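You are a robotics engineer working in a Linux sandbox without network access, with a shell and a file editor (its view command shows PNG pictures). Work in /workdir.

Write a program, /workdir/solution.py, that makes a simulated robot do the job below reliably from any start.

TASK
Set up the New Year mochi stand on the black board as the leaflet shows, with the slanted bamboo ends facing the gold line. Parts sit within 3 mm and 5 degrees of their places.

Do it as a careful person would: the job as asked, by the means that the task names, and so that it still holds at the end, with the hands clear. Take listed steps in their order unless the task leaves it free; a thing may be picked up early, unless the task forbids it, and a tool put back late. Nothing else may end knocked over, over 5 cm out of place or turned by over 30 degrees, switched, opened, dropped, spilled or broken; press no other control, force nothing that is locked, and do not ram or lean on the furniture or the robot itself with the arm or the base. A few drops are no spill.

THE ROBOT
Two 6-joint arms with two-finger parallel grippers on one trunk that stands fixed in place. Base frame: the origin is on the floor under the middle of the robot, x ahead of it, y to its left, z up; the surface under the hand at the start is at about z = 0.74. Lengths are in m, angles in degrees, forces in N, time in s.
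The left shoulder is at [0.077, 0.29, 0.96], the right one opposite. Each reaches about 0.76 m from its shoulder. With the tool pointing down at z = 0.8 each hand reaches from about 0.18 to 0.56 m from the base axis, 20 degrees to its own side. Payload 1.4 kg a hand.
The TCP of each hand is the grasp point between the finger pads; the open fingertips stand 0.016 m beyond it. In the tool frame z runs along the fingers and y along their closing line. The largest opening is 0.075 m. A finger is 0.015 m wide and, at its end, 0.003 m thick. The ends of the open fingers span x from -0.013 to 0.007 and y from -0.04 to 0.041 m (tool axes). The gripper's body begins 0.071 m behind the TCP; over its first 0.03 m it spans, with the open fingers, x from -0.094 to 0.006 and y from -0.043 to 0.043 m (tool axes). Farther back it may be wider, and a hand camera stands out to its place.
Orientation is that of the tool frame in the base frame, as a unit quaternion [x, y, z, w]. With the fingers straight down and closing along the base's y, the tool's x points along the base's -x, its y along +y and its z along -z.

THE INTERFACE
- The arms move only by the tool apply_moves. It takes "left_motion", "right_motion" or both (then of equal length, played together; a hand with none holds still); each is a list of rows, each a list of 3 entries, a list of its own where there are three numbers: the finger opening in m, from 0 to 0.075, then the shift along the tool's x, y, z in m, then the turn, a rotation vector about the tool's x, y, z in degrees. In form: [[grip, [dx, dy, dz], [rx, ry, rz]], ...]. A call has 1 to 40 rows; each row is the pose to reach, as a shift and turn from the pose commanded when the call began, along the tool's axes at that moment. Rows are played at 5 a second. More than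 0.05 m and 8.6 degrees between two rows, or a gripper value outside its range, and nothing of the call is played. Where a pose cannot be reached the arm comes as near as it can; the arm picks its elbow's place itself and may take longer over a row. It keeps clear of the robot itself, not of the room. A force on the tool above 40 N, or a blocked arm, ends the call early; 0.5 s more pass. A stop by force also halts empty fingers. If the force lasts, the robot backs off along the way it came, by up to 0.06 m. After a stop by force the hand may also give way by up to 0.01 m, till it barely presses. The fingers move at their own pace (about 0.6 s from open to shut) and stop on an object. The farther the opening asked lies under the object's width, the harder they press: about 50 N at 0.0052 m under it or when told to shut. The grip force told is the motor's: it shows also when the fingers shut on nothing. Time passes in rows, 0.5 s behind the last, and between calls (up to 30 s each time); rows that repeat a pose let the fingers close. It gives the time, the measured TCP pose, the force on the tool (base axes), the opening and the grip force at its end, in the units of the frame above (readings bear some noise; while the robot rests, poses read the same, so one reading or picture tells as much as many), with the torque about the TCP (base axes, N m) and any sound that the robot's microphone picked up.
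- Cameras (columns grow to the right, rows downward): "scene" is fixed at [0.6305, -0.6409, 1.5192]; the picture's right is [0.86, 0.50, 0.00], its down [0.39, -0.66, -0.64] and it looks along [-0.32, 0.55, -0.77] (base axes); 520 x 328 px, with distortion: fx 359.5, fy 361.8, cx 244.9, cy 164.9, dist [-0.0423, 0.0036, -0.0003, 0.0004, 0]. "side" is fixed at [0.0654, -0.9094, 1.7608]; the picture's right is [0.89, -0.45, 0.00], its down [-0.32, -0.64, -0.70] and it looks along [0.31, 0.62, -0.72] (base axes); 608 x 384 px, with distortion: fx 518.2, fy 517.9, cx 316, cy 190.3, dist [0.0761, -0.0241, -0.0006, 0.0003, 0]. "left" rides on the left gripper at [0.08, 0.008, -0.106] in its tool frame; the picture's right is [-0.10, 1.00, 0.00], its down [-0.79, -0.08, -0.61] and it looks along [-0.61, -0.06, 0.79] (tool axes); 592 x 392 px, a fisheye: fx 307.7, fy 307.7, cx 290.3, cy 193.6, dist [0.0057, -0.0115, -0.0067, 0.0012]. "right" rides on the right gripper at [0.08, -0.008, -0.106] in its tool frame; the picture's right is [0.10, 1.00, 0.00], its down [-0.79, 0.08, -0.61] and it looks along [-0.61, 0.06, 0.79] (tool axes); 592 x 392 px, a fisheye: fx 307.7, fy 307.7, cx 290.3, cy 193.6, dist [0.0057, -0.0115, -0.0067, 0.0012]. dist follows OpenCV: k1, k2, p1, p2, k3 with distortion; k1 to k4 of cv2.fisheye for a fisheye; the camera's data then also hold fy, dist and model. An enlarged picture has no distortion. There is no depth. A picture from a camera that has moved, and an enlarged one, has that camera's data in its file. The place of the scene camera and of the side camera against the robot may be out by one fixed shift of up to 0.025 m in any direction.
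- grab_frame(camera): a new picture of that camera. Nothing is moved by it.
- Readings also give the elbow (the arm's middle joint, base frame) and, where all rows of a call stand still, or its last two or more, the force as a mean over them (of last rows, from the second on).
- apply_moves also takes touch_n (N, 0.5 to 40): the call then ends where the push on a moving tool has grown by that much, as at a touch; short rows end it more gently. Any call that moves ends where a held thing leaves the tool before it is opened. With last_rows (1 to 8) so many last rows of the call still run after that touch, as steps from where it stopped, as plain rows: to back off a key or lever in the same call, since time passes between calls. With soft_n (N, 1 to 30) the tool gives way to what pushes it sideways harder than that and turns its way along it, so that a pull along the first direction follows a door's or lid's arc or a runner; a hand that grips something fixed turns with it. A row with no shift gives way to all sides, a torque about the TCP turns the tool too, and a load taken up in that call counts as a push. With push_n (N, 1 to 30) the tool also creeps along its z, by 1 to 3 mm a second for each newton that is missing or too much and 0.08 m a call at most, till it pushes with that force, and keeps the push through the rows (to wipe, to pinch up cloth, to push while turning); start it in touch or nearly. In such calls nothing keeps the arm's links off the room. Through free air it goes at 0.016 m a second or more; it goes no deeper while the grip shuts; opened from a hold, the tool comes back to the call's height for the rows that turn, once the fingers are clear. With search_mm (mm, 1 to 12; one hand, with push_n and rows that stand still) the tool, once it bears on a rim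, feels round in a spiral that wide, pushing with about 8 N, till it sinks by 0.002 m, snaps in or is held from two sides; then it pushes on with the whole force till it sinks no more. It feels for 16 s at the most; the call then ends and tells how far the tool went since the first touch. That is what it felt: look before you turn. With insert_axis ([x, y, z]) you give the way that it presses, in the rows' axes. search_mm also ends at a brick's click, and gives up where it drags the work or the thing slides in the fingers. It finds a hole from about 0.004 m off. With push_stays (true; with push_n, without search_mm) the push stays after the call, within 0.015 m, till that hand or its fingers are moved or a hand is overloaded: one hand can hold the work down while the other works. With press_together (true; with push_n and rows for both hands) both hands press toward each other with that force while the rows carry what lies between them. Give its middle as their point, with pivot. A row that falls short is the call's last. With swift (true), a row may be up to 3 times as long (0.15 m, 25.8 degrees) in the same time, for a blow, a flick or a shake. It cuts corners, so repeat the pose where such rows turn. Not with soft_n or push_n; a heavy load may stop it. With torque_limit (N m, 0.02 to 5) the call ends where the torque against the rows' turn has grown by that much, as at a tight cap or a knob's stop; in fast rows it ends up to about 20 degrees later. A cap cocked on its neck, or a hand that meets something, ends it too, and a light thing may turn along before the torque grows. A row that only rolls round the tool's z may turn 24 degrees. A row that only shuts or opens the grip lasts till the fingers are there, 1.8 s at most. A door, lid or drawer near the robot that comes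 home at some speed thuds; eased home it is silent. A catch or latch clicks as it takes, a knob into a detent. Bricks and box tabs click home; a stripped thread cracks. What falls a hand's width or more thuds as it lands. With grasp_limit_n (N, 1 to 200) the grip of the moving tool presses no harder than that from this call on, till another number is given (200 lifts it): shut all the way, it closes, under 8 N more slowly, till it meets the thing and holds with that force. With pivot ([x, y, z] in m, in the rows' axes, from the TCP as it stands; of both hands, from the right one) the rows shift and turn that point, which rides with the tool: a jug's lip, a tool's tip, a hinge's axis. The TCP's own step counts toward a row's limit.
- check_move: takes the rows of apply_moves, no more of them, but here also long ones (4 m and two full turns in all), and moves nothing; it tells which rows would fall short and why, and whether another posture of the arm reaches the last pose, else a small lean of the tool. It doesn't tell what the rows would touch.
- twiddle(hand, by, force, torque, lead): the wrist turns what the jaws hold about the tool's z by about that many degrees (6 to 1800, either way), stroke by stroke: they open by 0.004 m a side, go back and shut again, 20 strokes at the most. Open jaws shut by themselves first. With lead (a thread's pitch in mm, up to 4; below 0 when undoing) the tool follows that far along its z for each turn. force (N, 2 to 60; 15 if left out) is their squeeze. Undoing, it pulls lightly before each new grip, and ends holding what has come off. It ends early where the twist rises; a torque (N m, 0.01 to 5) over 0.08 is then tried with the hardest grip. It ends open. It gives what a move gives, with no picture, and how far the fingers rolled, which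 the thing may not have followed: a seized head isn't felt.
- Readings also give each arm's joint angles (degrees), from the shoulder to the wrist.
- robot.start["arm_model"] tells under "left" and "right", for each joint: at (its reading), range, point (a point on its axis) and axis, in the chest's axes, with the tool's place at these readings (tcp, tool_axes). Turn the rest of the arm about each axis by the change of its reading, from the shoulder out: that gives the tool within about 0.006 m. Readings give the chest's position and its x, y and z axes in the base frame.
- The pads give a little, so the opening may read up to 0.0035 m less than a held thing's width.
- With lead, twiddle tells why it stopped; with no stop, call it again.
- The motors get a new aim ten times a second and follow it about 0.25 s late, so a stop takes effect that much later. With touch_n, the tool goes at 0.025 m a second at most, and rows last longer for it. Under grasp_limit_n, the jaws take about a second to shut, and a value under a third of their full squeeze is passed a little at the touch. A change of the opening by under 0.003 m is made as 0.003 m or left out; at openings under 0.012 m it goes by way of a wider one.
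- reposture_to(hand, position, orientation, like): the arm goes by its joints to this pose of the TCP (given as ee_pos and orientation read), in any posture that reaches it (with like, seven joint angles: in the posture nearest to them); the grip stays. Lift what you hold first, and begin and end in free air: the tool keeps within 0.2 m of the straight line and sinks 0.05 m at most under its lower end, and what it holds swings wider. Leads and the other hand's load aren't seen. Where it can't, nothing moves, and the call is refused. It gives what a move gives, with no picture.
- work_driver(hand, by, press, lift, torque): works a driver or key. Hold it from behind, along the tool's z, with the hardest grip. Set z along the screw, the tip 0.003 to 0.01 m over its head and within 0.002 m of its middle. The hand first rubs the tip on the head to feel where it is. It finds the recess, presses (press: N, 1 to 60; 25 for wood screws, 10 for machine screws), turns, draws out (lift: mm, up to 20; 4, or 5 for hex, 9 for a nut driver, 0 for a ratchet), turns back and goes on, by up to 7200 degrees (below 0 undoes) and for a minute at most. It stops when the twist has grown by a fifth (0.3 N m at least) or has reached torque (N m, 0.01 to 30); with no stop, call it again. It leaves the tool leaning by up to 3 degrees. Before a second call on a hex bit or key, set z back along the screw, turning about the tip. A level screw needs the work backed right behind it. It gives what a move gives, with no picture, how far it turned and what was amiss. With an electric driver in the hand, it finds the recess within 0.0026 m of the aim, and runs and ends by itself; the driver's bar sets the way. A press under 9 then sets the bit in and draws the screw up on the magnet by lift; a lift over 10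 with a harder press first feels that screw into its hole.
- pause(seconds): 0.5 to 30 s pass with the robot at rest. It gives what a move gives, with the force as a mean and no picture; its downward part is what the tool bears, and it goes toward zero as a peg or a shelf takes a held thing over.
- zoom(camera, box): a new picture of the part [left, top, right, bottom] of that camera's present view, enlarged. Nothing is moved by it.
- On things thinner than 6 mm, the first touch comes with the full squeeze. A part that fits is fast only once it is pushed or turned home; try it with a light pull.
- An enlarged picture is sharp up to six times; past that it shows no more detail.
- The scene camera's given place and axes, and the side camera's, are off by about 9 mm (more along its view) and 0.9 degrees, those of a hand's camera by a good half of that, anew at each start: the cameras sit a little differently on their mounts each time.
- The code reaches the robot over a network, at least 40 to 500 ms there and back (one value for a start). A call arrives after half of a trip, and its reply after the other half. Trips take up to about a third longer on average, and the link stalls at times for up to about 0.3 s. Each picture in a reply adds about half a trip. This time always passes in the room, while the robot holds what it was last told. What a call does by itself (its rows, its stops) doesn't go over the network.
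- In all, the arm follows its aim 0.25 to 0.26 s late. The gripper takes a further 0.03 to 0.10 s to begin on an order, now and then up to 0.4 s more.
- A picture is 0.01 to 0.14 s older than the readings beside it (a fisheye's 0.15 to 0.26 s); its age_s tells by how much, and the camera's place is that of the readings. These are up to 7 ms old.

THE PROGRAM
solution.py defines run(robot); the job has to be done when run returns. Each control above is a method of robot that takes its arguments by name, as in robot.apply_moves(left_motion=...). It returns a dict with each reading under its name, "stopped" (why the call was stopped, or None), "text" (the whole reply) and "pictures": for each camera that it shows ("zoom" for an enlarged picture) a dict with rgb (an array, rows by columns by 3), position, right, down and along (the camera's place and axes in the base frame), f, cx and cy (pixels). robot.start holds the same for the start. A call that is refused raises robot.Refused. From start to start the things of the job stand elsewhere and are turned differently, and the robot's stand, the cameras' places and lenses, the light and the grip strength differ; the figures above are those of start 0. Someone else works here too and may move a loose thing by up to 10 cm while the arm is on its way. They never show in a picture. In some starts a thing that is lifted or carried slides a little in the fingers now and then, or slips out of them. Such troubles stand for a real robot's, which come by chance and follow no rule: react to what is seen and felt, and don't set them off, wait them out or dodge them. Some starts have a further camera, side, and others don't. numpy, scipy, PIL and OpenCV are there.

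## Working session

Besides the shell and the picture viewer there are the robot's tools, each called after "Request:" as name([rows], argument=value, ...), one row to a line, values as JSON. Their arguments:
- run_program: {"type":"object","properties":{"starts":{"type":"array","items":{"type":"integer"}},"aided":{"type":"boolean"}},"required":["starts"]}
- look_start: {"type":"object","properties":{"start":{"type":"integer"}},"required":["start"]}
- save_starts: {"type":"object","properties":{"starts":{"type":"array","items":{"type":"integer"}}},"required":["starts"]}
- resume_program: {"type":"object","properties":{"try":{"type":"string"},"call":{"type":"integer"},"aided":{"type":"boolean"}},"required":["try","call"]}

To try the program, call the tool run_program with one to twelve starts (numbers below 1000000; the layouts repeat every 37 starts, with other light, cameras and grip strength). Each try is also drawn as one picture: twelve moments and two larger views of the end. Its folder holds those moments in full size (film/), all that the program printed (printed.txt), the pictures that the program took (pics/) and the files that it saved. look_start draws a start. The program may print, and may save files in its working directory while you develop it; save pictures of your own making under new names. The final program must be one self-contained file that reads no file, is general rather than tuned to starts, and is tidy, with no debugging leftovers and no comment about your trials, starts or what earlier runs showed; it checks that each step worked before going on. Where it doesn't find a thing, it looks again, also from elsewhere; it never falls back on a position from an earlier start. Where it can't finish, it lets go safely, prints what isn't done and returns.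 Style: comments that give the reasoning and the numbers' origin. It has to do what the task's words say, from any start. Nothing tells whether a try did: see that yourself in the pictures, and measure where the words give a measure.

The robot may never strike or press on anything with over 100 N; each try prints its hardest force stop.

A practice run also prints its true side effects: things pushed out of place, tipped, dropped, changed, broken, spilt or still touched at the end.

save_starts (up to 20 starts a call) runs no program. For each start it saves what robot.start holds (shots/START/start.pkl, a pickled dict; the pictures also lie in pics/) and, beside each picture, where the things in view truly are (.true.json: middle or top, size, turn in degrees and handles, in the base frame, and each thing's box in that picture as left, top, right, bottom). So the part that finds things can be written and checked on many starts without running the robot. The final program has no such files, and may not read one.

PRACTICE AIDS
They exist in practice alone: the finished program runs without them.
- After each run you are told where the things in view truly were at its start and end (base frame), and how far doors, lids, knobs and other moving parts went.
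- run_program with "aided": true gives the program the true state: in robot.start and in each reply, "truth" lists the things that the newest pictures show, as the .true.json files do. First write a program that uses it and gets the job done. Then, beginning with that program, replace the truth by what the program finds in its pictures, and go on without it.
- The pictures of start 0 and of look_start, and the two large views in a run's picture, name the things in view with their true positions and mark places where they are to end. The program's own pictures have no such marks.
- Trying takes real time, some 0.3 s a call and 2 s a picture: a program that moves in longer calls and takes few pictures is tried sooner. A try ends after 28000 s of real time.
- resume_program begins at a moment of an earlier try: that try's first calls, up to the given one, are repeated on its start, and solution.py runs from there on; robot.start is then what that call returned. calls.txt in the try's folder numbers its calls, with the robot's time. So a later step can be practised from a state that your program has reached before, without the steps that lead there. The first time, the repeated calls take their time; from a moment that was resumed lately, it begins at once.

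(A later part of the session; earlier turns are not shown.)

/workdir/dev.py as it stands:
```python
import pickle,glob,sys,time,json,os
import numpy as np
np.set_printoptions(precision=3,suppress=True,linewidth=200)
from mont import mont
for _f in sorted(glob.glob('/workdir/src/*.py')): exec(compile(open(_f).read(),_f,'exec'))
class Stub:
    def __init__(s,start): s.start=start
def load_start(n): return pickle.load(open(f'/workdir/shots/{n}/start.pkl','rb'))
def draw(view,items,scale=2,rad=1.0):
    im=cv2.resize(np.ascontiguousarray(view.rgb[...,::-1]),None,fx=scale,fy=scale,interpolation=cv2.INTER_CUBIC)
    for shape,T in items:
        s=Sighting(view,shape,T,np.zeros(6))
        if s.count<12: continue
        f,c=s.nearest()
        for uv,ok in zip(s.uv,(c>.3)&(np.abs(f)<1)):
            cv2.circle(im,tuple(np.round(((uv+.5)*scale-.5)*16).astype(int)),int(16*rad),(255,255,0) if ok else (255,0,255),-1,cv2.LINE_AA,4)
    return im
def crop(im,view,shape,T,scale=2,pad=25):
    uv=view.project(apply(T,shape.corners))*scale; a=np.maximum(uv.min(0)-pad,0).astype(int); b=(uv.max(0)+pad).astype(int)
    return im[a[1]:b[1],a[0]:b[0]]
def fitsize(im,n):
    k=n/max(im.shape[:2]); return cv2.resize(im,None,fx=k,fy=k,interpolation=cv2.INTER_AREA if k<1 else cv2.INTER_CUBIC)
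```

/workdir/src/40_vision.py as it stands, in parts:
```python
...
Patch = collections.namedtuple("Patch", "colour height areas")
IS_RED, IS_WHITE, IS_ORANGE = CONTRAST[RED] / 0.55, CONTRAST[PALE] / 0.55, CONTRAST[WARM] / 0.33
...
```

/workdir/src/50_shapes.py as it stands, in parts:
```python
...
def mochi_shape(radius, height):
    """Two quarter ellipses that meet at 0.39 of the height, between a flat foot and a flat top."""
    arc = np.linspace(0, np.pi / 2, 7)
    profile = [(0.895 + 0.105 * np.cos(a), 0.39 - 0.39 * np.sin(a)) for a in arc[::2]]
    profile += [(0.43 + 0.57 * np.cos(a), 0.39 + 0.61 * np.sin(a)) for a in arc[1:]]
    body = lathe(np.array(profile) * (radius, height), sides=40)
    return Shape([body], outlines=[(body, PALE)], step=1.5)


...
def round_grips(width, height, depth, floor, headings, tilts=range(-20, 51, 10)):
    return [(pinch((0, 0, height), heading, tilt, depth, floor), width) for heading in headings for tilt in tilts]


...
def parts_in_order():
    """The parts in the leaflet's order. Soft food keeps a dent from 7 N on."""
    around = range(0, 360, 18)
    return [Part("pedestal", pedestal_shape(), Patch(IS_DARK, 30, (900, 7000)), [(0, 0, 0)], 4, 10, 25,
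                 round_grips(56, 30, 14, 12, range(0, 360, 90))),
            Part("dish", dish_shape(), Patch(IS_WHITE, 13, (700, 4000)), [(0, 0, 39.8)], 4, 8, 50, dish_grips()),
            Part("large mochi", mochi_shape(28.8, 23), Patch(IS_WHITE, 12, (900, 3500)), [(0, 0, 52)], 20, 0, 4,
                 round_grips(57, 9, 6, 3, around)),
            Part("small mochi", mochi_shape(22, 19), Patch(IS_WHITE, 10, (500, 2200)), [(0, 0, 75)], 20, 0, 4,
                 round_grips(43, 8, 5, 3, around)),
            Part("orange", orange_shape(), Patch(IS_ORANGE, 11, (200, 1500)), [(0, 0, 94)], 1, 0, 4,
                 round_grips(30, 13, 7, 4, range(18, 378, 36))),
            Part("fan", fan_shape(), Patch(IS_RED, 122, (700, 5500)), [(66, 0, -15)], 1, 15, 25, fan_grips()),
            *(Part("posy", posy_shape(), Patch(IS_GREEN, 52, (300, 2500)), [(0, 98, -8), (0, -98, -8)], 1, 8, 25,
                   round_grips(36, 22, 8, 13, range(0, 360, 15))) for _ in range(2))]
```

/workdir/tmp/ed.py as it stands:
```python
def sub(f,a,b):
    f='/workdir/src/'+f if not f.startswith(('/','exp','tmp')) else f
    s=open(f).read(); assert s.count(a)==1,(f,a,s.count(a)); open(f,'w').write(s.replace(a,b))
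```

```bash
cd /workdir && cat src/90_job.py exp/hook.py tmp/ed.py tmp/rv.py build.py
```

```text
# ---------------------------------------------------------------- the job

# Poses of the tool as (ahead, outward, height, heading inward, lean), well above all that stands on the table.
PARK = 0.22, 0.52, 0.99, -50, 0
SURVEY = [(0.30, 0.44, 0.99, -10, 5), (0.36, 0.38, 1.0, 0, 27), (0.36, 0.12, 1.0, 15, 27), (0.31, 0.16, 0.99, 10, 5)]
SECOND_SURVEY = [(0.26, 0.30, 0.98, 25, -5), (0.38, 0.24, 1.02, -30, 25), (0.38, 0.42, 1.02, 35, 25), (0.27, 0.05, 0.98, -15, 0)]


def lookout(arm, ahead, outward, height, heading, lean):
    R = turn(2, arm.kin.sign * heading * DEG) @ turn(1, -lean * DEG) @ FINGERS_DOWN
    return pose(R, (ahead, -arm.kin.sign * outward, height))


class Job:
    def __init__(self, robot):
        self.arms = [Arm(robot, side) for side in ("left", "right")]
        self.scene = Scene(self.arms)
        self.eyes = Eyes(robot, self.scene)

    # Getting about

    def go(self, arm, T):
        if arm.astray:
            arm.reposture(arm.tool())
        arm.drift = np.eye(4)
        way = self.scene.way(arm, arm.joints_for(T))
        if way is None:
            raise Trouble("no clear way for the " + arm.side + " arm")
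        self.check(arm, arm.travel(way))

    def check(self, arm, stopped):
        if stopped:
            raise Trouble(f"the {arm.side} arm stopped: {stopped}")

    def park(self, arm):
        if np.linalg.norm(offset(arm.tool(), lookout(arm, *PARK))[:3]) > 0.03:
            self.go(arm, lookout(arm, *PARK))

    # Looking round

    def tour(self, poses):
        views = []
        for arm in self.arms:
            self.park(self.scene.other(arm))
            arm.grip = OPEN
            for where in poses:
                self.go(arm, lookout(arm, *where))
                views.append(self.eyes.whole(arm))
        return views

    def survey(self):
        scene, views = self.scene, []
        for poses in SURVEY, SECOND_SURVEY:
            views += self.tour(poses)
            if scene.board.pose is None and not self.eyes.calibrate(views):
                continue
            if scene.leaflet.pose is None:
                self.eyes.find_leaflet(views)
            # The plainest colours first: what is known can't be taken for something else.
            for part in sorted(scene.parts, key=lambda p: p.patch.colour is IS_DARK):
                found = part.pose is None and self.eyes.find(part, views)
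                if found:
                    self.note(part, found.pose)
            missing = [thing.name for thing in (scene.board, scene.leaflet, *scene.parts) if thing.pose is None]
            if not missing:
                return
        raise Trouble("not found: " + ", ".join(missing))

    def note(self, part, T):
        part.pose = T
        if part is self.scene.fan and not self.on_board(part):
            self.scene.holder.pose = standing(*T[:2, 3], TABLE_Z, yaw_of(T))

    def on_board(self, part):
        return self.scene.board.shape.solids[0].distance(apply(inv(self.scene.board.pose), part.pose[:3, 3]) * (1, 1, 0)) < 1e-6

    def find_again(self, part):
        """For a part that isn't where it was: looks there from above, then over the whole table."""
        last, part.pose = part.pose[:3, 3], None
        if part is self.scene.fan:
            self.scene.holder.pose = None
        arm = self.arms[int(last[1] < 0)]
        self.park(self.scene.other(arm))
        arm.grip = OPEN
        places = [(cost + lean_of(-T), T) for cost, T in self.scene.viewpoints(arm, last[None] + 0.03 * UP, 0.36) if T[2, 3] > 0.94]
        if places:
            self.go(arm, min(places, key=lambda place: place[0])[1])
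            found = self.eyes.find(part, [self.eyes.whole(arm)], last)
            if found and sureness(found) > GOOD:
                return self.note(part, found.pose)
        self.survey()

    # Taking and putting

    def reach_for(self, part):
        """Brings a hand before the part, with a fresh look at it; returns the move planned for it."""
        for _ in range(5):
            move = self.scene.plan(part)
            arm, planned = move.arm, part.pose
            self.park(self.scene.other(arm))
            arm.grip = opening_for(move.width)
            self.go(arm, stand_off(part, part.pose, part.pose @ move.grip))
            view = self.eyes.whole(arm)
            if self.on_board(part):
                self.eyes.see_board(view)
            seen = self.eyes.measure(part, view, spread(3, 2, 0.7, 10), part.turns == 1 and part is not self.scene.fan)
            if seen is None:
                self.find_again(part)
                continue
            self.note(part, seen)
            change = offset(seen, planned)
            if np.linalg.norm(change[:3]) < 8 * MM and abs(change[5]) < 8 * DEG:
                return move
        raise Trouble(f"the {part.name} is seen somewhere else each time")

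    def take(self, part, move):
        arm = move.arm
        self.check(arm, arm.approach(part.pose @ move.grip))
        seen = self.eyes.measure(part, self.eyes.whole(arm), spread(1.5, 1.5, 0.7, 2))
        if seen is not None:
            part.pose = seen
        arm.settle(part.pose @ move.grip, FINGERTIPS, np.array([2 * MM, 2 * MM, 3 * MM, 4 * DEG, 4 * DEG, 4 * DEG]), 2)
        # Shutting all the way would overshoot a small limit; a mochi gives 6 mm under about 2.5 N.
        arm.set_grip(move.width - 5.5 * MM if part.squeeze < 7 else 0, 3, grasp_limit_n=part.squeeze)
        if abs(arm.width + 3 * MM - move.width) > 6 * MM:
            raise Trouble(f"the fingers closed to {arm.width / MM:.0f} mm on the {part.name}")
        if "mochi" in part.name:
            part.shape = squashed(part.shape, move.grip[:3, 1], (arm.width + 2 * MM) / np.ptp(part.box[:, 0]))
        # The fingers centre the part between them.
        hold = inv(arm.tool()) @ part.pose
        arm.load, arm.hold = part, shifted(hold, (0, -(hold @ move.grip)[1, 3], 0))
        self.check(arm, arm.line(shifted(arm.tool(), (0.045 if part is self.scene.fan else 0.03) * UP), 0.04))

    def see_load(self, arm, spread):
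        view = self.eyes.whole(arm)
        self.eyes.see_board(view)
        seen = self.eyes.measure(arm.load, view, spread)
        if seen is None:
            raise Trouble(f"the {arm.load.name} isn't in the hand")
        arm.hold = inv(arm.tool()) @ seen

    def put(self, part, move):
        arm, board = move.arm, self.scene.board
        place = inv(board.pose) @ move.goal
        sink = part.sink if abs(move.goal[2, 3] - TABLE_Z) > 1e-4 else 0

        def tool(height):
            return shifted(board.pose @ place @ inv(arm.hold), height * UP)

        def miss(height):
            return offset(arm.tool() @ arm.hold, tool(height) @ arm.hold)

        self.go(arm, tool(sink + HOVER))
        for attempt in range(4):
            for _ in range(3):
                self.see_load(arm, spread(2, 2, 1 if part.turns > 4 else 2, 3))
                if np.linalg.norm(miss(sink + HOVER)[:2]) < 5 * MM and np.linalg.norm(miss(sink + HOVER)[3:]) < 4 * DEG:
                    break
                self.check(arm, arm.line(tool(sink + HOVER), 0.03))
            self.check(arm, arm.approach(tool(sink + 5 * MM)))
            arm.settle(tool(sink + 4 * MM), arm.hold[:3, 3], np.array([0.8 * MM, 0.8 * MM, 3 * MM, 2 * DEG, 2 * DEG, 2 * DEG]), 3)
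            self.check(arm, arm.line(tool(-4 * MM if sink else -2 * MM), 0.01))
            self.see_load(arm, spread(1, 1, 1, 1))
            if self.seated(part, miss(0), sink):
                break
            if attempt < 3:
                self.check(arm, arm.line(tool(sink + HOVER), 0.03))
        arm.load, part.pose, part.shape = None, board.pose @ place, part.free_shape
        arm.set_grip(opening_for(move.width))
        self.check(arm, arm.line(stand_off(part, part.pose, arm.tool()), 0.05))
        view = self.eyes.whole(arm)
        self.eyes.see_board(view)
        seen = self.eyes.measure(part, view, spread(2, 1.5, 1.5, 3))
        if seen is not None:
            part.pose = seen

    def seated(self, part, miss, sink):
        if sink:
            return miss[2] < sink - 3 * MM
        return np.linalg.norm(miss[:2]) < 1.6 * MM and miss[2] < 2.5 * MM and abs(miss[5]) < 3 * DEG

    def work(self):
        self.survey()
        for part in self.scene.parts:
            for _ in range(2):
                if not self.on_board(part):
                    move = self.reach_for(part)
                    self.take(part, move)
                    self.put(part, move)
        for arm in self.arms:
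            self.park(arm)


def run(robot):
    Job(robot).work()


import pickle, time, traceback
_L={'f':None,'r':None,'views':[], 'job':None}
def _log(*a):
    _L['f'].write(' '.join(str(x) for x in a)+'\n'); _L['f'].flush()
def _v6(d): return '[%s | %s]'%(' '.join('%.1f'%(x/MM) for x in d[:3]),' '.join('%.1f'%(x/DEG) for x in d[3:]))
class _Logged:
    def __init__(s,robot): s.r=robot; s.start=robot.start; s.Refused=robot.Refused; s.n=0; s.t=0; s.truth=None; s.f=open('calls_text.txt','w')
    def __getattr__(s,name):
        def call(**kw):
            s.n+=1; r=getattr(s.r,name)(**kw); s.t=r.get('time_s',s.t); s.last=r
            if r.get('pictures') and name=='grab_frame': s.truth=r.get('truth')
            s.f.write(f'--- {s.n} {name} '+' '.join(f'{k}={len(v)} rows, last {np.round(np.r_[v[-1][0],v[-1][1],v[-1][2]],4).tolist()}' if k.endswith('motion') else f'{k}={v}' for k,v in kw.items())+'\n'+r['text']+'\n'); s.f.flush()
            if r.get('stopped'): _log('   !! stopped',s.n,r['stopped'])
            for l in r['text'].split('\n'):
                if 'sound' in l.lower() or 'hear' in l.lower() or 'short by' in l: _log('   !!',s.n,l[:200])
            return r
        return call
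_TN={'pedestal':('wooden pedestal',0),'dish':('offering dish',0),'large mochi':('large round mochi',0),'small mochi':('small round mochi',0),'orange':('little orange',90),'fan':('paper fan',90),'posy':('bamboo posy',90)}
def _truth(part,T):
    """estimate minus truth, both relative to the board"""
    tr=_L['r'].truth; sc=_L['job'].scene
    if not tr or part.name not in _TN: return ''
    for t in tr:
        if t['name']=='lacquer board': _L['B']=standing(t['centre'][0]-.006,t['centre'][1],.762,(t['yaw']+90)*DEG)
    c=[t for t in tr if t['name']==_TN[part.name][0]]
    if not c or 'B' not in _L: return ''
    E=_L['B']@inv(sc.board.pose)@T; mid=apply(E,np.array([0,0,part.box[:,2].max()/2]))
    t=min(c,key=lambda t:np.linalg.norm(np.array(t['centre'])-mid))
    return 'est-truth %.1f %.1f z%.1f yaw %.1f lean %.1f/%s'%(*((mid-t['centre'])[:2]/MM),(E[2,3]-t['foot_top_z'][0])/MM,wrap(yaw_of(E)-(t['yaw']+_TN[part.name][1])*DEG,2*np.pi/part.turns)/DEG if part.turns<5 else 0,lean_of(E)/DEG,t.get('tilt'))
def _wrap(cls,name,before=None,after=None):
    if not hasattr(cls,name): return
    old=getattr(cls,name)
    def new(self,*a,**k):
        if before: before(self,*a,**k)
        r=old(self,*a,**k)
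        if after: after(r,self,*a,**k)
        return r
    setattr(cls,name,new)
def _at(): return '@%d t%.0f'%(_L['r'].n,_L['r'].t)
_fit0=fit
def fit(views,shape,T,spread):
    f=_fit0(views,shape,T,spread); _L['fit']=f; _L['guess']=T; return f
def _keep(view):
    sc=_L['job'].scene
    _L['views'].append(dict(n=_L['r'].n,side=view.arm.side,pic={k:v for k,v in list(_L['r'].last['pictures'].values())[0].items()},q=view.q,lag=view.lag,opening=view.opening,camera=view.camera,tool=view.tool(),errors=view.arm.errors.copy(),drift=view.arm.drift,
        poses=[t.pose for t in (sc.board,sc.leaflet,sc.holder,*sc.parts)],other=(sc.other(view.arm).q,sc.other(view.arm).aim,sc.other(view.arm).width,sc.other(view.arm).errors.copy()),truth=_L['r'].truth,hold=view.arm.hold if view.arm.load else None))
_wrap(Eyes,'whole',after=lambda r,s,*a,**k:_keep(r)); _wrap(Eyes,'close_up',after=lambda r,s,*a,**k:_keep(r))
_wrap(Eyes,'calibrate',after=lambda r,s,v:_log('calibrated',r,[len(x) for x in s.calibration.records.values()],len(s.calibration.tips),_at()))
_wrap(Eyes,'find',after=lambda r,s,p,v,*a,**k:_log('  find',p.name,len(v),'none' if r is None else 'q%.2f n%d (%.3f %.3f %.0f) %s'%(r.quality,r.count,*r.pose[:2,3],yaw_of(r.pose)/DEG,_truth(p,r.pose))))
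_wrap(Eyes,'see_board',after=lambda r,s,v:_log('  board',r,'q%.2f n%d'%(_L['fit'].quality,_L['fit'].count),'seen',_v6(offset(_L['fit'].pose,_L['guess'])),'drift',_v6(offset(v.arm.drift@s.scene.board.pose,s.scene.board.pose))))
_wrap(Eyes,'measure',after=lambda r,s,p,*a,**k:_log('  measure',p.name,_at(),'q%.2f n%d'%(_L['fit'].quality,_L['fit'].count),'NONE' if r is None else _v6(offset(r,p.pose))+' '+_truth(p,r)))
def _plan(m,s,p,*a,**k):
    d=lambda T:'%d/%d'%(lean_of(-T)/DEG,m.arm.room(m.arm.joints_for(T))/DEG)
    _log('PLAN',p.name,_at(),m.arm.side,'cost %.1f'%m.cost,d(p.pose@m.grip),'>',d(m.goal@m.grip),'goal',np.round((inv(s.board.pose)@m.goal)[:3,3]/MM).tolist(),'handover' if m.taker else '')
_wrap(Scene,'plan',after=_plan)
_wrap(Arm,'approach',after=lambda r,s,T,*a,**k:_log('  approach',_at(),_v6(offset(s.tool(),T))))
_wrap(Arm,'nudge',after=lambda r,s,g,p,t:_log('  nudge',_v6(offset(s.tool()@pose(p=p),g@pose(p=p)))))
_wrap(Arm,'set_grip',after=lambda r,s,o,*a,**k:_log('  grip',_at(),'%.1f -> %.1f mm %.1f N'%(o/MM,s.width/MM,s.squeeze)))
_wrap(Job,'seated',after=lambda r,s,p,m,*a,**k:_log('  SEATED',r,_v6(m)))
_L['moves']=[]
def _f0(s,path,*a,**k): _L['m']=dict(n=_L['r'].n,side=s.side,q0=s.q.copy(),at0=s.joints(),aim0=s.aim.copy(),way0=s.way.copy(),path=np.array(path),errors=s.errors.copy(),by=traceback.extract_stack(limit=3)[0].name,load=s.load and s.load.name)
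def _f1(r,s,path,*a,**k): _L['moves'].append(dict(_L['m'],q1=s.q.copy(),at1=s.joints(),aim1=s.aim.copy(),way1=s.way.copy(),stopped=r))
_wrap(Arm,'follow',_f0,_f1)
_wrap(Job,'__init__',after=lambda r,s,robot:_L.update(job=s))
_T0=Trouble.__init__
def _T(self,*a): _log('TROUBLE',_at(),*a); _T0(self,*a)
Trouble.__init__=_T
_run0=run
def run(robot):
    _L['f']=open('log.txt','w'); _L['r']=_Logged(robot)
    try: _run0(_L['r'])
    except Exception: _log(traceback.format_exc()); print('EXC',traceback.format_exc()[-90:])
    _log('END',_at(),'cpu %.0f'%time.process_time())
    pickle.dump((_L['views'],{k:v for k,v in robot.start.items() if k!='pictures'}),open('views.pkl','wb')); pickle.dump(_L['moves'],open('moves.pkl','wb'))
def sub(f,a,b):
    f='/workdir/src/'+f if not f.startswith(('/','exp','tmp')) else f
    s=open(f).read(); assert s.count(a)==1,(f,a,s.count(a)); open(f,'w').write(s.replace(a,b))
import sys; sys.path.insert(0,'/workdir/tmp'); sys.path.insert(0,'/workdir')
from dev import *
_SC={}
class Run:
    def __init__(s,name):
        s.V,st=pickle.load(open(f'/workdir/runs/{name}/views.pkl','rb')); s.stub=Stub(st)
        s.arms=[Arm(s.stub,x) for x in('left','right')]; s.sc=Scene(s.arms); s.eyes=Eyes(s.stub,s.sc); s.by={v['n']:v for v in s.V}
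    def view(s,n):
        d=s.by[n]; a=s.arms[d['side']=='right']; o=s.sc.other(a); sc=s.sc
        a.q,a.aim,a.width,a.errors,a.drift=d['q'],d['q']+d['lag'],d['opening'],d['errors'],d['drift']; o.q,o.aim,o.width,o.errors=d['other']; o.drift=np.eye(4)
        for t,T in zip((sc.board,sc.leaflet,sc.holder,*sc.parts),d['poses']): t.pose=T
        return s.eyes.update([HandView(d['pic'],a)])[0]
    def part(s,name): return [p for p in s.sc.parts if p.name==name][0]
    def img(s,n,names=(),scale=1):
        v=s.view(n); im=draw(v,[(t.shape,t.pose) for t in s.sc.things() if t.name in names],scale,1); cv2.putText(im,str(n),(5,20),0,.6,(0,255,0),2); return im
TN={'pedestal':('wooden pedestal',0),'dish':('offering dish',0),'large mochi':('large round mochi',0),'small mochi':('small round mochi',0),'orange':('little orange',90),'fan':('paper fan',90),'posy':('bamboo posy',90)}
def truth(R,n,part):
    """true pose (upright) of the part in the scene frame of view n"""
    B=[t for v in R.V for t in v['truth'] or [] if t['name']=='lacquer board'][0]; B=standing(B['centre'][0]-.006,B['centre'][1],.762)
    G=R.sc.board.pose@inv(B); c=[t for t in R.by[n]['truth'] if t['name']==TN[part.name][0]]
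    if not c: return None
    t=min(c,key=lambda t:np.linalg.norm(apply(G,np.array(t['centre']))-part.pose[:3,3]))
    return G@standing(*t['centre'][:2],t['centre'][2]-t['size'][2]/2 if t.get('tilt',0) else t['foot_top_z'][0],(t['yaw']+TN[part.name][1])*DEG)
import sys,glob
def build(files,out='solution.py'):
    open(out,'w').write(''.join(open(f).read() for f in files))
if __name__=='__main__':
    build(sys.argv[1:] or sorted(glob.glob('src/*.py')))
```

```bash
cd /workdir && cut -c1-220 runs/012_start19/log.txt | tail -n 150
```

```text
  measure large mochi @98 t207 q0.87 n68 [-0.2 -0.2 0.0 | -1.6 2.5 -0.0] est-truth 2.6 0.3 z0.8 yaw 0.0 lean 2.6/0
  SEATED False [2.2 -1.1 0.8 | -1.7 1.9 -0.1]
  board True q1.00 n345 seen [0.5 -0.2 -0.2 | -0.1 -0.0 0.0] drift [-0.4 0.0 0.0 | 0.1 0.0 -0.0]
  measure large mochi @101 t211 q0.99 n69 [-0.3 0.3 0.3 | 2.1 -0.1 -0.0] est-truth 2.4 -0.4 z2.1 yaw 0.0 lean 2.4/3
  approach @102 t216 [-2.4 -0.8 -2.8 | 0.2 0.7 -0.1]
  nudge [-0.8 -0.2 -1.9 | 0.1 0.2 0.2]
  nudge [-0.1 0.9 -2.0 | 0.6 -0.0 -0.3]
  nudge [-0.2 0.2 -2.4 | -0.0 0.1 0.7]
  board True q1.00 n383 seen [-0.3 0.2 0.1 | 0.2 -0.0 0.0] drift [-0.1 -0.1 -0.0 | -0.1 0.0 -0.0]
  measure large mochi @108 t223 q0.85 n62 [0.1 0.0 -0.2 | 0.3 2.1 -0.0] est-truth 2.9 -0.3 z0.8 yaw 0.0 lean 1.6/0
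  SEATED False [2.5 -1.3 0.8 | -0.0 1.6 0.1]
  grip @109 t226 71.0 -> 71.0 mm 0.2 N
  board True q1.00 n328 seen [-0.1 -0.0 -0.4 | -0.1 0.1 -0.0] drift [-0.1 -0.1 0.3 | 0.0 -0.0 -0.0]
  measure large mochi @112 t228 q0.96 n117 [-0.4 -0.9 1.8 | 0.0 1.1 -0.0] est-truth -1.1 0.1 z1.8 yaw 0.0 lean 1.1/0
PLAN small mochi @112 t228 left cost 1.1 20/47 > 19/46 goal [-0.0, 0.0, 75.0] 
  measure small mochi @115 t236 q0.95 n109 [-1.9 0.6 2.0 | 0.1 -0.1 0.0] est-truth -1.3 -0.7 z1.1 yaw 0.0 lean 0.1/0
  approach @116 t242 [-1.3 -2.0 0.1 | -0.0 0.0 -0.0]
  measure small mochi @118 t242 q0.97 n99 [1.0 0.8 -0.3 | 0.7 0.5 0.0] est-truth -0.2 0.0 z0.8 yaw 0.0 lean 0.8/0
  nudge [0.2 -1.6 0.9 | -0.5 -1.0 0.2]
   !! stopped 120 stopped in row 3 (left hand): the held thing left the tool; the commanded pose is now the measured one
  grip @120 t248 37.5 -> 36.4 mm 4.1 N
  board True q0.79 n172 seen [-0.0 0.0 -0.0 | -0.1 -0.0 -0.0] drift [0.1 0.1 0.2 | 0.1 0.0 0.3]
  measure small mochi @125 t256 q0.85 n55 [1.4 -0.8 -0.2 | -0.6 -1.0 -0.0] est-truth 1.4 -1.9 z0.9 yaw 0.0 lean 0.7/1
  approach @126 t260 [0.1 1.3 2.5 | -0.1 -0.3 0.1]
  nudge [-0.3 -0.2 -0.8 | -0.1 -0.2 -0.1]
  board True q0.97 n158 seen [0.1 -0.1 0.3 | 0.1 0.1 0.1] drift [-0.1 0.2 -0.1 | 0.0 -0.1 0.2]
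  measure small mochi @130 t264 q0.87 n31 [0.2 -0.1 -0.1 | -0.1 -0.2 0.0] est-truth 1.9 -1.6 z0.6 yaw 0.0 lean 0.3/1
  SEATED True [-1.1 -0.6 -1.4 | -0.2 -0.1 -0.2]
  grip @131 t267 57.0 -> 57.4 mm 0.0 N
  board True q1.00 n136 seen [0.2 0.5 -0.5 | -0.0 -0.0 0.1] drift [-0.3 -0.2 0.4 | 0.0 -0.0 0.0]
  measure small mochi @134 t270 q0.92 n105 [-2.3 0.5 1.0 | 0.6 0.0 0.0] est-truth 0.7 -0.6 z1.0 yaw 0.0 lean 0.6/0
PLAN orange @134 t270 left cost 1.3 0/49 > 0/17 goal [-0.0, 0.0, 94.0] 
  measure orange @137 t276 q0.99 n155 [1.6 -1.0 0.4 | -0.0 -0.1 1.8] est-truth 1.3 -0.5 z-0.2 yaw -0.6 lean 0.3/0
  approach @138 t282 [-0.5 -1.2 -1.9 | -0.2 0.0 -0.6]
  measure orange @140 t282 q0.95 n160 [-0.3 0.1 -0.2 | 0.1 -0.0 0.3] est-truth 1.0 -0.5 z-0.4 yaw -0.4 lean 0.3/0
  grip @141 t286 24.5 -> 28.8 mm 2.5 N
  board True q0.75 n339 seen [0.0 -0.1 -0.0 | 0.0 0.0 0.0] drift [0.9 0.6 0.2 | -0.1 -0.1 -0.1]
  measure orange @145 t297 q0.95 n105 [-0.1 0.5 -0.8 | 0.5 0.5 -0.2] est-truth -0.1 1.1 z-0.7 yaw -0.4 lean 1.4/2
  approach @146 t302 [1.8 0.3 -1.6 | 0.2 -0.1 0.2]
  nudge [0.1 -0.2 -0.1 | -0.2 0.0 -1.6]
  board True q0.77 n343 seen [0.0 -0.0 -0.0 | 0.0 0.0 0.0] drift [0.6 0.8 0.3 | -0.0 -0.1 -0.1]
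  measure orange @150 t306 q0.84 n99 [-0.2 -0.0 0.3 | 0.2 0.1 -0.1] est-truth -0.3 1.2 z-1.0 yaw -0.1 lean 0.2/1
  SEATED True [-1.3 0.3 -1.0 | 0.2 0.1 -0.1]
  grip @151 t310 44.0 -> 44.0 mm 0.0 N
  board True q0.75 n357 seen [0.0 -0.0 -0.1 | 0.0 0.0 0.0] drift [0.5 0.7 1.2 | -0.1 -0.1 -0.2]
  measure orange @154 t312 q0.86 n155 [-0.9 -0.4 -1.0 | -0.3 -0.2 0.3] est-truth 0.1 0.7 z-1.0 yaw 0.3 lean 0.3/0
PLAN fan @154 t312 left cost 1.0 65/26 > 65/24 goal [66.0, 0.0, -15.0] 
  measure fan @157 t321 q0.76 n273 [-0.9 -1.2 1.8 | 0.3 -0.3 0.5] est-truth 0.4 -0.7 z0.5 yaw 0.2 lean 1.1/1
  approach @158 t328 [1.1 2.9 -3.9 | 0.4 0.5 0.0]
  measure fan @160 t328 q0.78 n292 [-0.2 -0.3 -0.3 | 0.1 0.1 0.1] est-truth 0.4 -1.1 z0.2 yaw 0.3 lean 1.0/1
  nudge [2.4 -2.1 3.9 | -1.5 -0.4 -0.4]
  nudge [-0.6 -0.5 0.7 | -0.8 -0.2 -1.1]
  grip @163 t335 0.0 -> 2.4 mm 25.5 N
  board False q0.99 n31 seen [0.2 0.0 -0.0 | 0.0 -0.1 -0.0] drift [0.0 0.0 0.0 | 0.0 0.0 0.0]
  measure fan @167 t343 q0.97 n116 [-0.0 -0.3 -0.2 | -0.1 -0.2 -3.0] est-truth 0.2 -0.3 z-0.5 yaw -1.7 lean 0.2/0
  approach @168 t347 [0.7 -0.5 -0.8 | -0.1 0.4 -0.1]
  board True q0.99 n123 seen [0.5 -0.2 0.1 | 0.1 -0.1 -0.2] drift [-0.5 0.2 -0.1 | -0.1 0.1 0.2]
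  measure fan @171 t351 q1.00 n98 [-0.2 -0.0 -0.1 | 0.0 0.1 -0.1] est-truth 0.1 -0.3 z-0.6 yaw -2.0 lean 0.2/0
  SEATED True [-0.2 -0.2 -2.6 | 0.1 0.2 -0.0]
  grip @172 t354 17.0 -> 17.4 mm 0.1 N
  board False q0.00 n0 seen [0.0 0.0 0.0 | 0.0 0.0 0.0] drift [-0.5 0.2 -0.1 | -0.1 0.1 0.2]
  measure fan @175 t358 q0.76 n294 [-0.2 0.3 -0.8 | -0.6 2.5 2.1] est-truth 0.3 1.2 z1.2 yaw 1.1 lean 2.6/2
PLAN posy @175 t358 right cost 1.7 20/44 > 19/65 goal [-170.0, -2.0, -22.0] 
  measure posy @179 t374 q0.83 n519 [-0.8 0.6 -0.0 | 0.6 0.1 0.2] est-truth -0.8 0.3 z0.1 yaw -0.7 lean 0.6/0
  approach @180 t383 [3.4 -5.4 -6.2 | -0.4 0.2 -0.3]
  measure posy @182 t383 q0.76 n404 [-0.9 -0.9 -0.0 | 0.2 -0.0 1.2] est-truth -1.7 -0.7 z0.1 yaw 0.4 lean 0.8/0
  nudge [-0.7 -3.1 -6.3 | 0.2 1.1 0.7]
  nudge [-3.0 -2.7 -6.2 | 0.2 1.7 -0.0]
  grip @185 t390 0.0 -> 36.3 mm 21.7 N
  board True q0.91 n173 seen [-0.2 -0.6 -0.1 | 0.2 -0.3 -0.1] drift [0.2 0.6 0.1 | -0.2 0.3 0.1]
  measure posy @189 t396 q0.70 n315 [0.6 -0.7 1.4 | -2.1 -3.8 -2.3] est-truth -0.9 -0.8 z3.1 yaw 1.3 lean 5.2/6
  board True q0.87 n152 seen [2.6 -1.4 -0.7 | 0.1 0.2 -0.3] drift [-2.4 1.9 0.8 | -0.3 0.0 0.4]
  measure posy @192 t400 q0.70 n315 [-0.1 -0.1 0.0 | -0.1 0.1 -0.3] est-truth -1.6 -1.7 z1.5 yaw 0.8 lean 1.5/2
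  board True q0.88 n192 seen [-1.2 1.3 0.3 | 0.0 -0.2 0.3] drift [-1.2 0.6 0.5 | -0.3 0.2 0.1]
  measure posy @195 t403 q0.70 n315 [-0.0 0.0 -0.0 | -0.0 0.0 0.0] est-truth -1.6 -1.9 z1.3 yaw 1.1 lean 0.9/1
  approach @197 t410 [-1.5 -5.9 -3.0 | -1.6 1.1 -0.1]
  nudge [1.0 -0.0 -2.7 | -0.2 0.3 -0.2]
  nudge [0.8 0.9 -2.8 | 0.0 0.4 -0.7]
  nudge [0.8 1.3 -2.7 | 0.1 0.4 -0.8]
  board True q0.81 n183 seen [0.1 0.2 -0.1 | 0.0 0.0 0.0] drift [0.3 -1.0 1.0 | -0.3 0.2 -0.0]
  measure posy @203 t417 q0.71 n314 [0.0 -0.0 0.0 | -0.0 -0.0 0.0] est-truth -1.6 -1.7 z1.7 yaw 0.6 lean 0.2/0
  SEATED False [2.4 0.4 1.7 | 0.2 0.1 -0.1]
  board True q0.89 n190 seen [1.5 -0.8 0.3 | 0.0 -0.1 -0.0] drift [-1.2 -0.1 0.7 | -0.3 0.3 -0.0]
  measure posy @206 t421 q0.70 n315 [0.0 0.1 -0.0 | 0.1 0.0 0.3] est-truth -1.8 -1.5 z2.3 yaw 1.1 lean 1.2/2
  approach @207 t425 [3.3 -4.5 -3.2 | -0.4 0.8 -0.6]
  nudge [3.2 -4.2 -2.1 | 0.2 1.4 -0.7]
  nudge [3.2 -2.6 -2.0 | 0.7 1.7 -0.7]
  nudge [2.6 -0.8 -1.9 | 1.3 1.8 0.9]
  board True q0.83 n173 seen [0.2 0.2 -0.1 | 0.0 -0.0 0.0] drift [-0.6 -1.4 1.4 | -0.3 0.3 -0.1]
  measure posy @213 t433 q0.74 n313 [0.0 0.0 0.1 | -0.0 -0.1 -0.0] est-truth -1.9 -2.3 z2.3 yaw 1.2 lean 1.2/1
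  SEATED False [2.2 -0.6 2.3 | 0.7 1.0 -0.5]
  board True q0.86 n164 seen [0.8 -0.2 0.4 | 0.1 0.0 -0.0] drift [-1.4 -1.1 1.0 | -0.4 0.2 -0.1]
  measure posy @216 t436 q0.70 n314 [-0.0 -0.1 0.0 | -0.1 -0.0 -0.3] est-truth -2.0 -2.4 z2.9 yaw 0.2 lean 2.4/3
  board True q0.87 n198 seen [0.1 -0.2 -0.1 | 0.0 -0.2 0.0] drift [-1.5 -0.9 1.2 | -0.5 0.4 -0.1]
  measure posy @219 t440 q0.71 n314 [-0.0 -0.1 -0.0 | -0.0 0.0 -0.1] est-truth -1.9 -1.9 z3.1 yaw 0.5 lean 1.0/1
  approach @220 t445 [-3.4 -3.9 -2.1 | -1.1 0.7 0.1]
  nudge [-2.1 -0.5 -1.4 | -0.1 0.2 1.3]
  nudge [-1.9 -0.1 -1.4 | -0.1 0.3 0.5]
  nudge [-1.6 0.5 -1.7 | -0.1 0.3 -0.2]
  board True q0.80 n174 seen [0.3 -0.1 -0.1 | 0.0 -0.1 -0.0] drift [-3.6 0.4 1.9 | -0.4 0.3 0.1]
  measure posy @226 t452 q0.71 n314 [0.0 0.0 -0.0 | 0.0 0.0 0.1] est-truth -2.4 -2.1 z2.7 yaw 0.2 lean 1.0/1
  SEATED False [4.9 1.7 2.7 | 0.9 -0.4 -0.5]
  board True q0.88 n160 seen [0.2 -0.1 0.4 | 0.1 -0.0 -0.0] drift [-3.8 0.5 1.5 | -0.5 0.3 0.1]
  measure posy @229 t456 q0.71 n314 [-0.0 -0.0 0.0 | -0.0 0.0 -0.1] est-truth -2.8 -1.9 z3.8 yaw 0.4 lean 2.1/2
  board True q0.90 n200 seen [-1.8 1.5 0.2 | 0.0 -0.1 0.1] drift [-2.0 -0.9 1.3 | -0.5 0.4 -0.0]
  measure posy @232 t460 q0.70 n315 [-0.0 0.1 -0.0 | 0.0 0.0 0.1] est-truth -2.6 -2.1 z3.0 yaw 0.6 lean 0.8/1
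  board True q0.90 n198 seen [-0.3 0.5 0.1 | -0.0 -0.0 0.1] drift [-1.7 -1.4 1.2 | -0.5 0.4 -0.1]
  measure posy @235 t463 q0.71 n315 [0.0 0.1 -0.0 | 0.1 0.0 0.4] est-truth -2.5 -1.5 z3.6 yaw 0.9 lean 0.7/1
  approach @237 t470 [-2.1 -2.7 -2.2 | -0.8 0.3 -0.2]
  nudge [-1.4 -2.2 -1.2 | -0.5 0.0 0.6]
  nudge [-1.6 -1.7 -1.2 | -0.4 0.0 0.7]
  nudge [0.2 2.1 -1.4 | 0.5 -0.3 1.1]
  board True q0.81 n184 seen [0.1 -0.0 -0.0 | 0.0 -0.0 0.0] drift [-2.3 -1.0 1.5 | -0.4 0.4 -0.1]
  measure posy @243 t477 q0.71 n313 [0.0 -0.1 0.0 | -0.1 -0.1 -0.1] est-truth -2.9 -2.6 z2.7 yaw 1.3 lean 0.7/0
  SEATED False [1.0 2.2 2.7 | 0.7 0.1 -0.4]
   !! 244 right hand out of reach, approached as far as the arm can: row 1 (row 1: the arm can't take that pose from this posture; short by 0.0 m and 3.0 degrees)
  grip @244 t481 50.0 -> 50.3 mm 0.1 N
  board True q1.00 n254 seen [0.2 -0.8 1.5 | 0.2 0.0 -0.4] drift [-0.7 -0.2 0.7 | -0.2 0.3 0.0]
  measure posy @247 t485 q0.81 n523 [3.5 0.9 1.9 | 0.1 0.3 3.3] est-truth -1.2 -0.2 z1.9 yaw -0.1 lean 0.3/0
PLAN posy @247 t485 left cost 0.5 19/46 > 19/28 goal [0.0, 98.0, -8.0] 
  measure posy @252 t503 q0.75 n562 [2.0 0.6 -0.4 | 0.3 -0.2 -0.3] est-truth 0.6 0.2 z1.4 yaw -0.4 lean 0.4/0
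  approach @253 t513 [-0.5 -1.2 -0.7 | -0.3 -0.1 -0.0]
  measure posy @255 t513 q0.83 n522 [-0.2 -0.6 -0.4 | -0.2 0.1 -0.0] est-truth 0.5 -0.3 z1.1 yaw -0.4 lean 0.3/0
  grip @256 t516 0.0 -> 35.0 mm 20.6 N
  board True q0.96 n152 seen [0.1 -1.0 0.2 | 0.1 -0.0 -0.1] drift [-0.1 1.0 -0.2 | -0.1 0.0 0.1]
  measure posy @261 t531 q0.84 n446 [-0.2 -0.2 -0.2 | 0.1 0.0 0.6] est-truth -0.3 0.1 z0.4 yaw -0.2 lean 0.5/1
  approach @262 t535 [0.4 0.7 0.3 | 0.2 -0.3 0.0]
  nudge [-0.4 -0.5 1.2 | -0.2 -0.4 -0.6]
  board True q0.95 n125 seen [-0.3 -0.1 0.2 | -0.1 -0.1 -0.1] drift [0.2 1.1 -0.4 | -0.0 0.2 0.1]
  measure posy @266 t540 q0.86 n442 [-0.1 -0.0 -0.2 | -0.1 0.1 -0.1] est-truth 0.3 0.6 z0.4 yaw -0.3 lean 0.2/0
  SEATED True [0.2 -0.5 1.4 | -0.1 0.1 -0.3]
  grip @267 t543 50.0 -> 50.0 mm 0.1 N
  board True q0.84 n239 seen [0.0 -0.0 -0.1 | 0.1 0.1 0.0] drift [0.1 0.2 0.2 | -0.2 0.0 0.0]
  measure posy @270 t547 q0.73 n552 [-0.1 -0.0 0.2 | 0.1 0.0 -0.3] est-truth -0.1 0.9 z-0.8 yaw -0.3 lean 0.1/0
PLAN posy @270 t547 left cost 1.0 40/21 > 40/47 goal [0.0, -98.0, -8.0] 
  measure posy @273 t554 q0.88 n522 [0.5 0.5 1.3 | 0.1 0.1 0.1] est-truth 0.8 0.5 z1.2 yaw 0.1 lean 0.1/0
  approach @274 t562 [0.8 -1.6 1.6 | -0.2 0.0 -0.4]
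  measure posy @276 t562 q0.75 n483 [-0.6 -0.3 -0.7 | 0.3 -0.3 0.1] est-truth -0.1 0.0 z0.5 yaw 0.1 lean 0.5/0
  grip @277 t566 0.0 -> 34.7 mm 22.0 N
  board True q0.92 n289 seen [-0.0 -0.1 0.1 | -0.0 -0.1 -0.0] drift [0.0 0.1 -0.1 | 0.0 0.1 -0.0]
  measure posy @281 t575 q0.66 n408 [0.7 0.2 -0.0 | 0.1 -0.2 -1.0] est-truth -1.0 0.3 z0.6 yaw -0.0 lean 0.6/1
  approach @282 t579 [0.8 -1.6 1.1 | -0.6 -0.0 -0.3]
  nudge [0.2 -0.0 -1.6 | 0.4 0.3 -0.8]
  board True q0.91 n258 seen [-0.3 -0.4 -0.1 | -0.0 0.1 -0.0] drift [0.2 0.3 -0.0 | 0.0 0.0 0.0]
  measure posy @286 t584 q0.71 n403 [-0.1 0.0 -0.0 | 0.1 0.2 -0.2] est-truth -0.3 -0.0 z0.4 yaw -0.1 lean 0.3/0
  SEATED True [0.7 0.2 1.4 | 0.3 -0.1 -0.1]
  grip @287 t587 50.0 -> 49.7 mm 0.0 N
  board True q0.99 n252 seen [0.4 0.5 -0.3 | -0.0 0.1 -0.0] drift [-0.1 -0.2 0.2 | 0.0 -0.0 0.0]
  measure posy @290 t591 q0.91 n512 [0.9 0.6 1.3 | -0.0 0.2 -0.0] est-truth 0.0 0.6 z0.3 yaw -0.0 lean 0.2/0
END @291 t599 cpu 48
```

```bash
cd /workdir && cp -r src bak/src_ctx4 && cat > tmp/e1.py <<'EOF'
from ed import sub
sub('50_shapes.py','''    """Two quarter ellipses that meet at 0.39 of the height, between a flat foot and a flat top."""
    arc = np.linspace(0, np.pi / 2, 7)
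    profile = [(0.895 + 0.105 * np.cos(a), 0.39 - 0.39 * np.sin(a)) for a in arc[::2]]
    profile += [(0.43 + 0.57 * np.cos(a), 0.39 + 0.61 * np.sin(a)) for a in arc[1:]]
''','''    """Two quarter ellipses that meet at 0.45 of the height, between a flat foot and a flat top."""
    arc = np.linspace(0, np.pi / 2, 7)
    profile = [(0.89 + 0.11 * np.cos(a), 0.45 - 0.375 * np.sin(a)) for a in arc[::2]]
    profile += [(0.52 + 0.48 * np.cos(a), 0.45 + 0.567 * np.sin(a)) for a in arc[1:]]
''')
sub('50_shapes.py','''mochi_shape(28.8, 23), Patch(IS_WHITE, 12, (900, 3500)), [(0, 0, 52)], 20, 0, 4,
                 round_grips(57, 9, 6, 3, around)),''','''mochi_shape(29, 23), Patch(IS_WHITE, 12, (900, 3500)), [(0, 0, 51.5)], 20, 0, 4,
                 round_grips(57, 10, 8, 2, around)),''')
sub('50_shapes.py','''[(0, 0, 75)], 20, 0, 4,
                 round_grips(43, 8, 5, 3, around)),''','''[(0, 0, 74.5)], 20, 0, 4,
                 round_grips(43, 8, 7, 1.5, around)),''')
sub('50_shapes.py','[(0, 0, 39.8)]','[(0, 0, 40)]')
sub('50_shapes.py','[(0, 0, 94)]','[(0, 0, 93.5)]')
sub('50_shapes.py','[(66, 0, -15)], 1, 15,','[(66, 0, -17)], 1, 17,')
sub('50_shapes.py','[(0, 98, -8), (0, -98, -8)], 1, 8,','[(0, 98, -7), (0, -98, -7)], 1, 7,')
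EOF
cd tmp && python3 e1.py && cd .. && cat dev.py | head -40 && cat tmp/t1.py | head -50; grep -n "mochi" runs/012_start*/log.txt | grep measure | cut -c1-60 | awk '{print $1,$3,$5}' | tr '\n' ';'
```

```text
import pickle,glob,sys,time,json,os
import numpy as np
np.set_printoptions(precision=3,suppress=True,linewidth=200)
from mont import mont
for _f in sorted(glob.glob('/workdir/src/*.py')): exec(compile(open(_f).read(),_f,'exec'))
class Stub:
    def __init__(s,start): s.start=start
def load_start(n): return pickle.load(open(f'/workdir/shots/{n}/start.pkl','rb'))
def draw(view,items,scale=2,rad=1.0):
    im=cv2.resize(np.ascontiguousarray(view.rgb[...,::-1]),None,fx=scale,fy=scale,interpolation=cv2.INTER_CUBIC)
    for shape,T in items:
        s=Sighting(view,shape,T,np.zeros(6))
        if s.count<12: continue
        f,c=s.nearest()
        for uv,ok in zip(s.uv,(c>.3)&(np.abs(f)<1)):
            cv2.circle(im,tuple(np.round(((uv+.5)*scale-.5)*16).astype(int)),int(16*rad),(255,255,0) if ok else (255,0,255),-1,cv2.LINE_AA,4)
    return im
def crop(im,view,shape,T,scale=2,pad=25):
    uv=view.project(apply(T,shape.corners))*scale; a=np.maximum(uv.min(0)-pad,0).astype(int); b=(uv.max(0)+pad).astype(int)
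    return im[a[1]:b[1],a[0]:b[0]]
def fitsize(im,n):
    k=n/max(im.shape[:2]); return cv2.resize(im,None,fx=k,fy=k,interpolation=cv2.INTER_AREA if k<1 else cv2.INTER_CUBIC)
from rv import *
from scipy.optimize import least_squares
def prof(x,R,H):
    r,e,b,t,zb,zt=x; arc=np.linspace(0,np.pi/2,7)
    p=[(b+(1-b)*np.cos(a),e-(e-zb)*np.sin(a)) for a in arc[::2]]+[(t+(1-t)*np.cos(a),e+(zt-e)*np.sin(a)) for a in arc[1:]]
    return np.array(p)*(R*r,H)
def shape(x,R,H):
    body=lathe(prof(x,R,H),sides=40); return Shape([body],outlines=[(body,PALE)],step=1.5)
obs=[]
for run in ('012_start9','012_start19','012_start0','012_start16'):
    R=Run(run)
    for d in R.V:
        if d['pic'].get('model')=='fisheye' or not d['truth']: continue
        v=R.view(d['n'])
        for name,RH in(('large mochi',(29,23)),('small mochi',(22,19))):
            p=R.part(name)
            if p.pose is None: continue
            T=truth(R,d['n'],p)
            if T is None or (d['hold'] is not None and np.linalg.norm((d['tool']@d['hold']-T)[:3,3])<.008): continue
            if v.shows(apply(T,p.box),p.shape).mean()<.7 or np.linalg.norm(T[:3,3]-v.eye)>.25: continue
            import copy; v2=copy.copy(v); v2.screens=[s[:3]+(.3*MM,) for s in v.screens if s[0] is not p.shape]
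            obs.append((run,d['n'],name,RH,v2,T,T[2,3]>.76))
x=np.array([1,.46,.8,.45,0.02,1.03]); D=np.zeros((len(obs),6))
for it in range(7):
    rows=[];rhs=[]
    for k,(run,n,name,RH,v,T,onb) in enumerate(obs):
        S=shape(x,*RH); f=fit([v],S,nudged(T,D[k]),spread(1,1,.1,.1)); 
        if f.quality<.6: continue
        s=Sighting(v,S,f.pose,np.zeros(6)); off,cl=s.nearest(); w=cl/(1+off**2)
        # support function derivative
        E,_=S.edges(v,f.pose); P=apply(inv(f.pose),E[:,:3]); g=s.J[:,:3]@f.pose[:3,:3]
        base=(S.corners@g.T).max(0); G=[]
        for j in range(6):
            y=x.copy(); y[j]+=1e-3; G.append(((shape(y,*RH).corners@g.T).max(0)-base)/1e-3)
        A=np.zeros((s.count,6+3*len(obs))); A[:,:6]=np.array(G).T; A[:,6+3*k:9+3*k]=s.J[:,:3]
        D[k]=offset(f.pose,T); rows.append(A*w[:,None]*.5); rhs.append((off+s.J[:,:3]@D[k,:3])*w*.5)
    A=np.vstack(rows); b=np.concatenate(rhs); pr=np.zeros((3*len(obs),A.shape[1])); pr[:,6:]=np.diag(np.repeat([1/(.5*MM if o[-1] else 1.2*MM) for o in obs],3))
    px=np.zeros((6,A.shape[1])); px[:,:6]=np.eye(6)/.03
    sol=np.linalg.lstsq(np.vstack([A,pr,px]),np.r_[b,np.zeros(len(pr)+6)],rcond=None)[0]; x=x+sol[:6]; print(x,len(rows))
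ims=[]
for k,(run,n,name,RH,v,T,onb) in enumerate(obs):
    S=shape(x,*RH); f=fit([v],S,T,spread(2,2,.1,.1)); print(run,n,name,onb,'%.2f'%f.quality,f.count,offset(f.pose,T)[:3]/MM)
    if k%3==0: ims.append(fitsize(crop(draw(v,[(S,f.pose)],1,1.3),v,S,f.pose,1),440))
mont(ims[:8],'tmp/s.png',4)
runs/012_start0/log.txt:51: large @76;runs/012_start0/log.txt:53: large @79;runs/012_start16/log.txt:44: large @68;runs/012_start16/log.txt:46: large @71;runs/012_start16/log.txt:51: large @78;runs/012_start19/log.txt:41: large @64;runs/012_start19/log.txt:43: large @67;runs/012_start19/log.txt:47: large @73;runs/012_start19/log.txt:51: large @78;runs/012_start19/log.txt:54: large @81;runs/012_start19/log.txt:60: large @88;runs/012_start19/log.txt:63: large @91;runs/012_start19/log.txt:69: large @98;runs/012_start19/log.txt:72: large @101;runs/012_start19/log.txt:78: large @108;runs/012_start19/log.txt:82: large @112;runs/012_start19/log.txt:84: small @115;runs/012_start19/log.txt:86: small @118;runs/012_start19/log.txt:91: small @125;runs/012_start19/log.txt:95: small @130;runs/012_start19/log.txt:99: small @134;runs/012_start9/log.txt:51: large @78;runs/012_start9/log.txt:53: large @81;runs/012_start9/log.txt:57: large @87;runs/012_start9/log.txt:61: large @92;runs/012_start9/log.txt:65: large @96;runs/012_start9/log.txt:67: small @99;runs/012_start9/log.txt:69: small @102;runs/012_start9/log.txt:73: small @108;runs/012_start9/log.txt:77: small @113;runs/012_start9/log.txt:81: small @117;
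```

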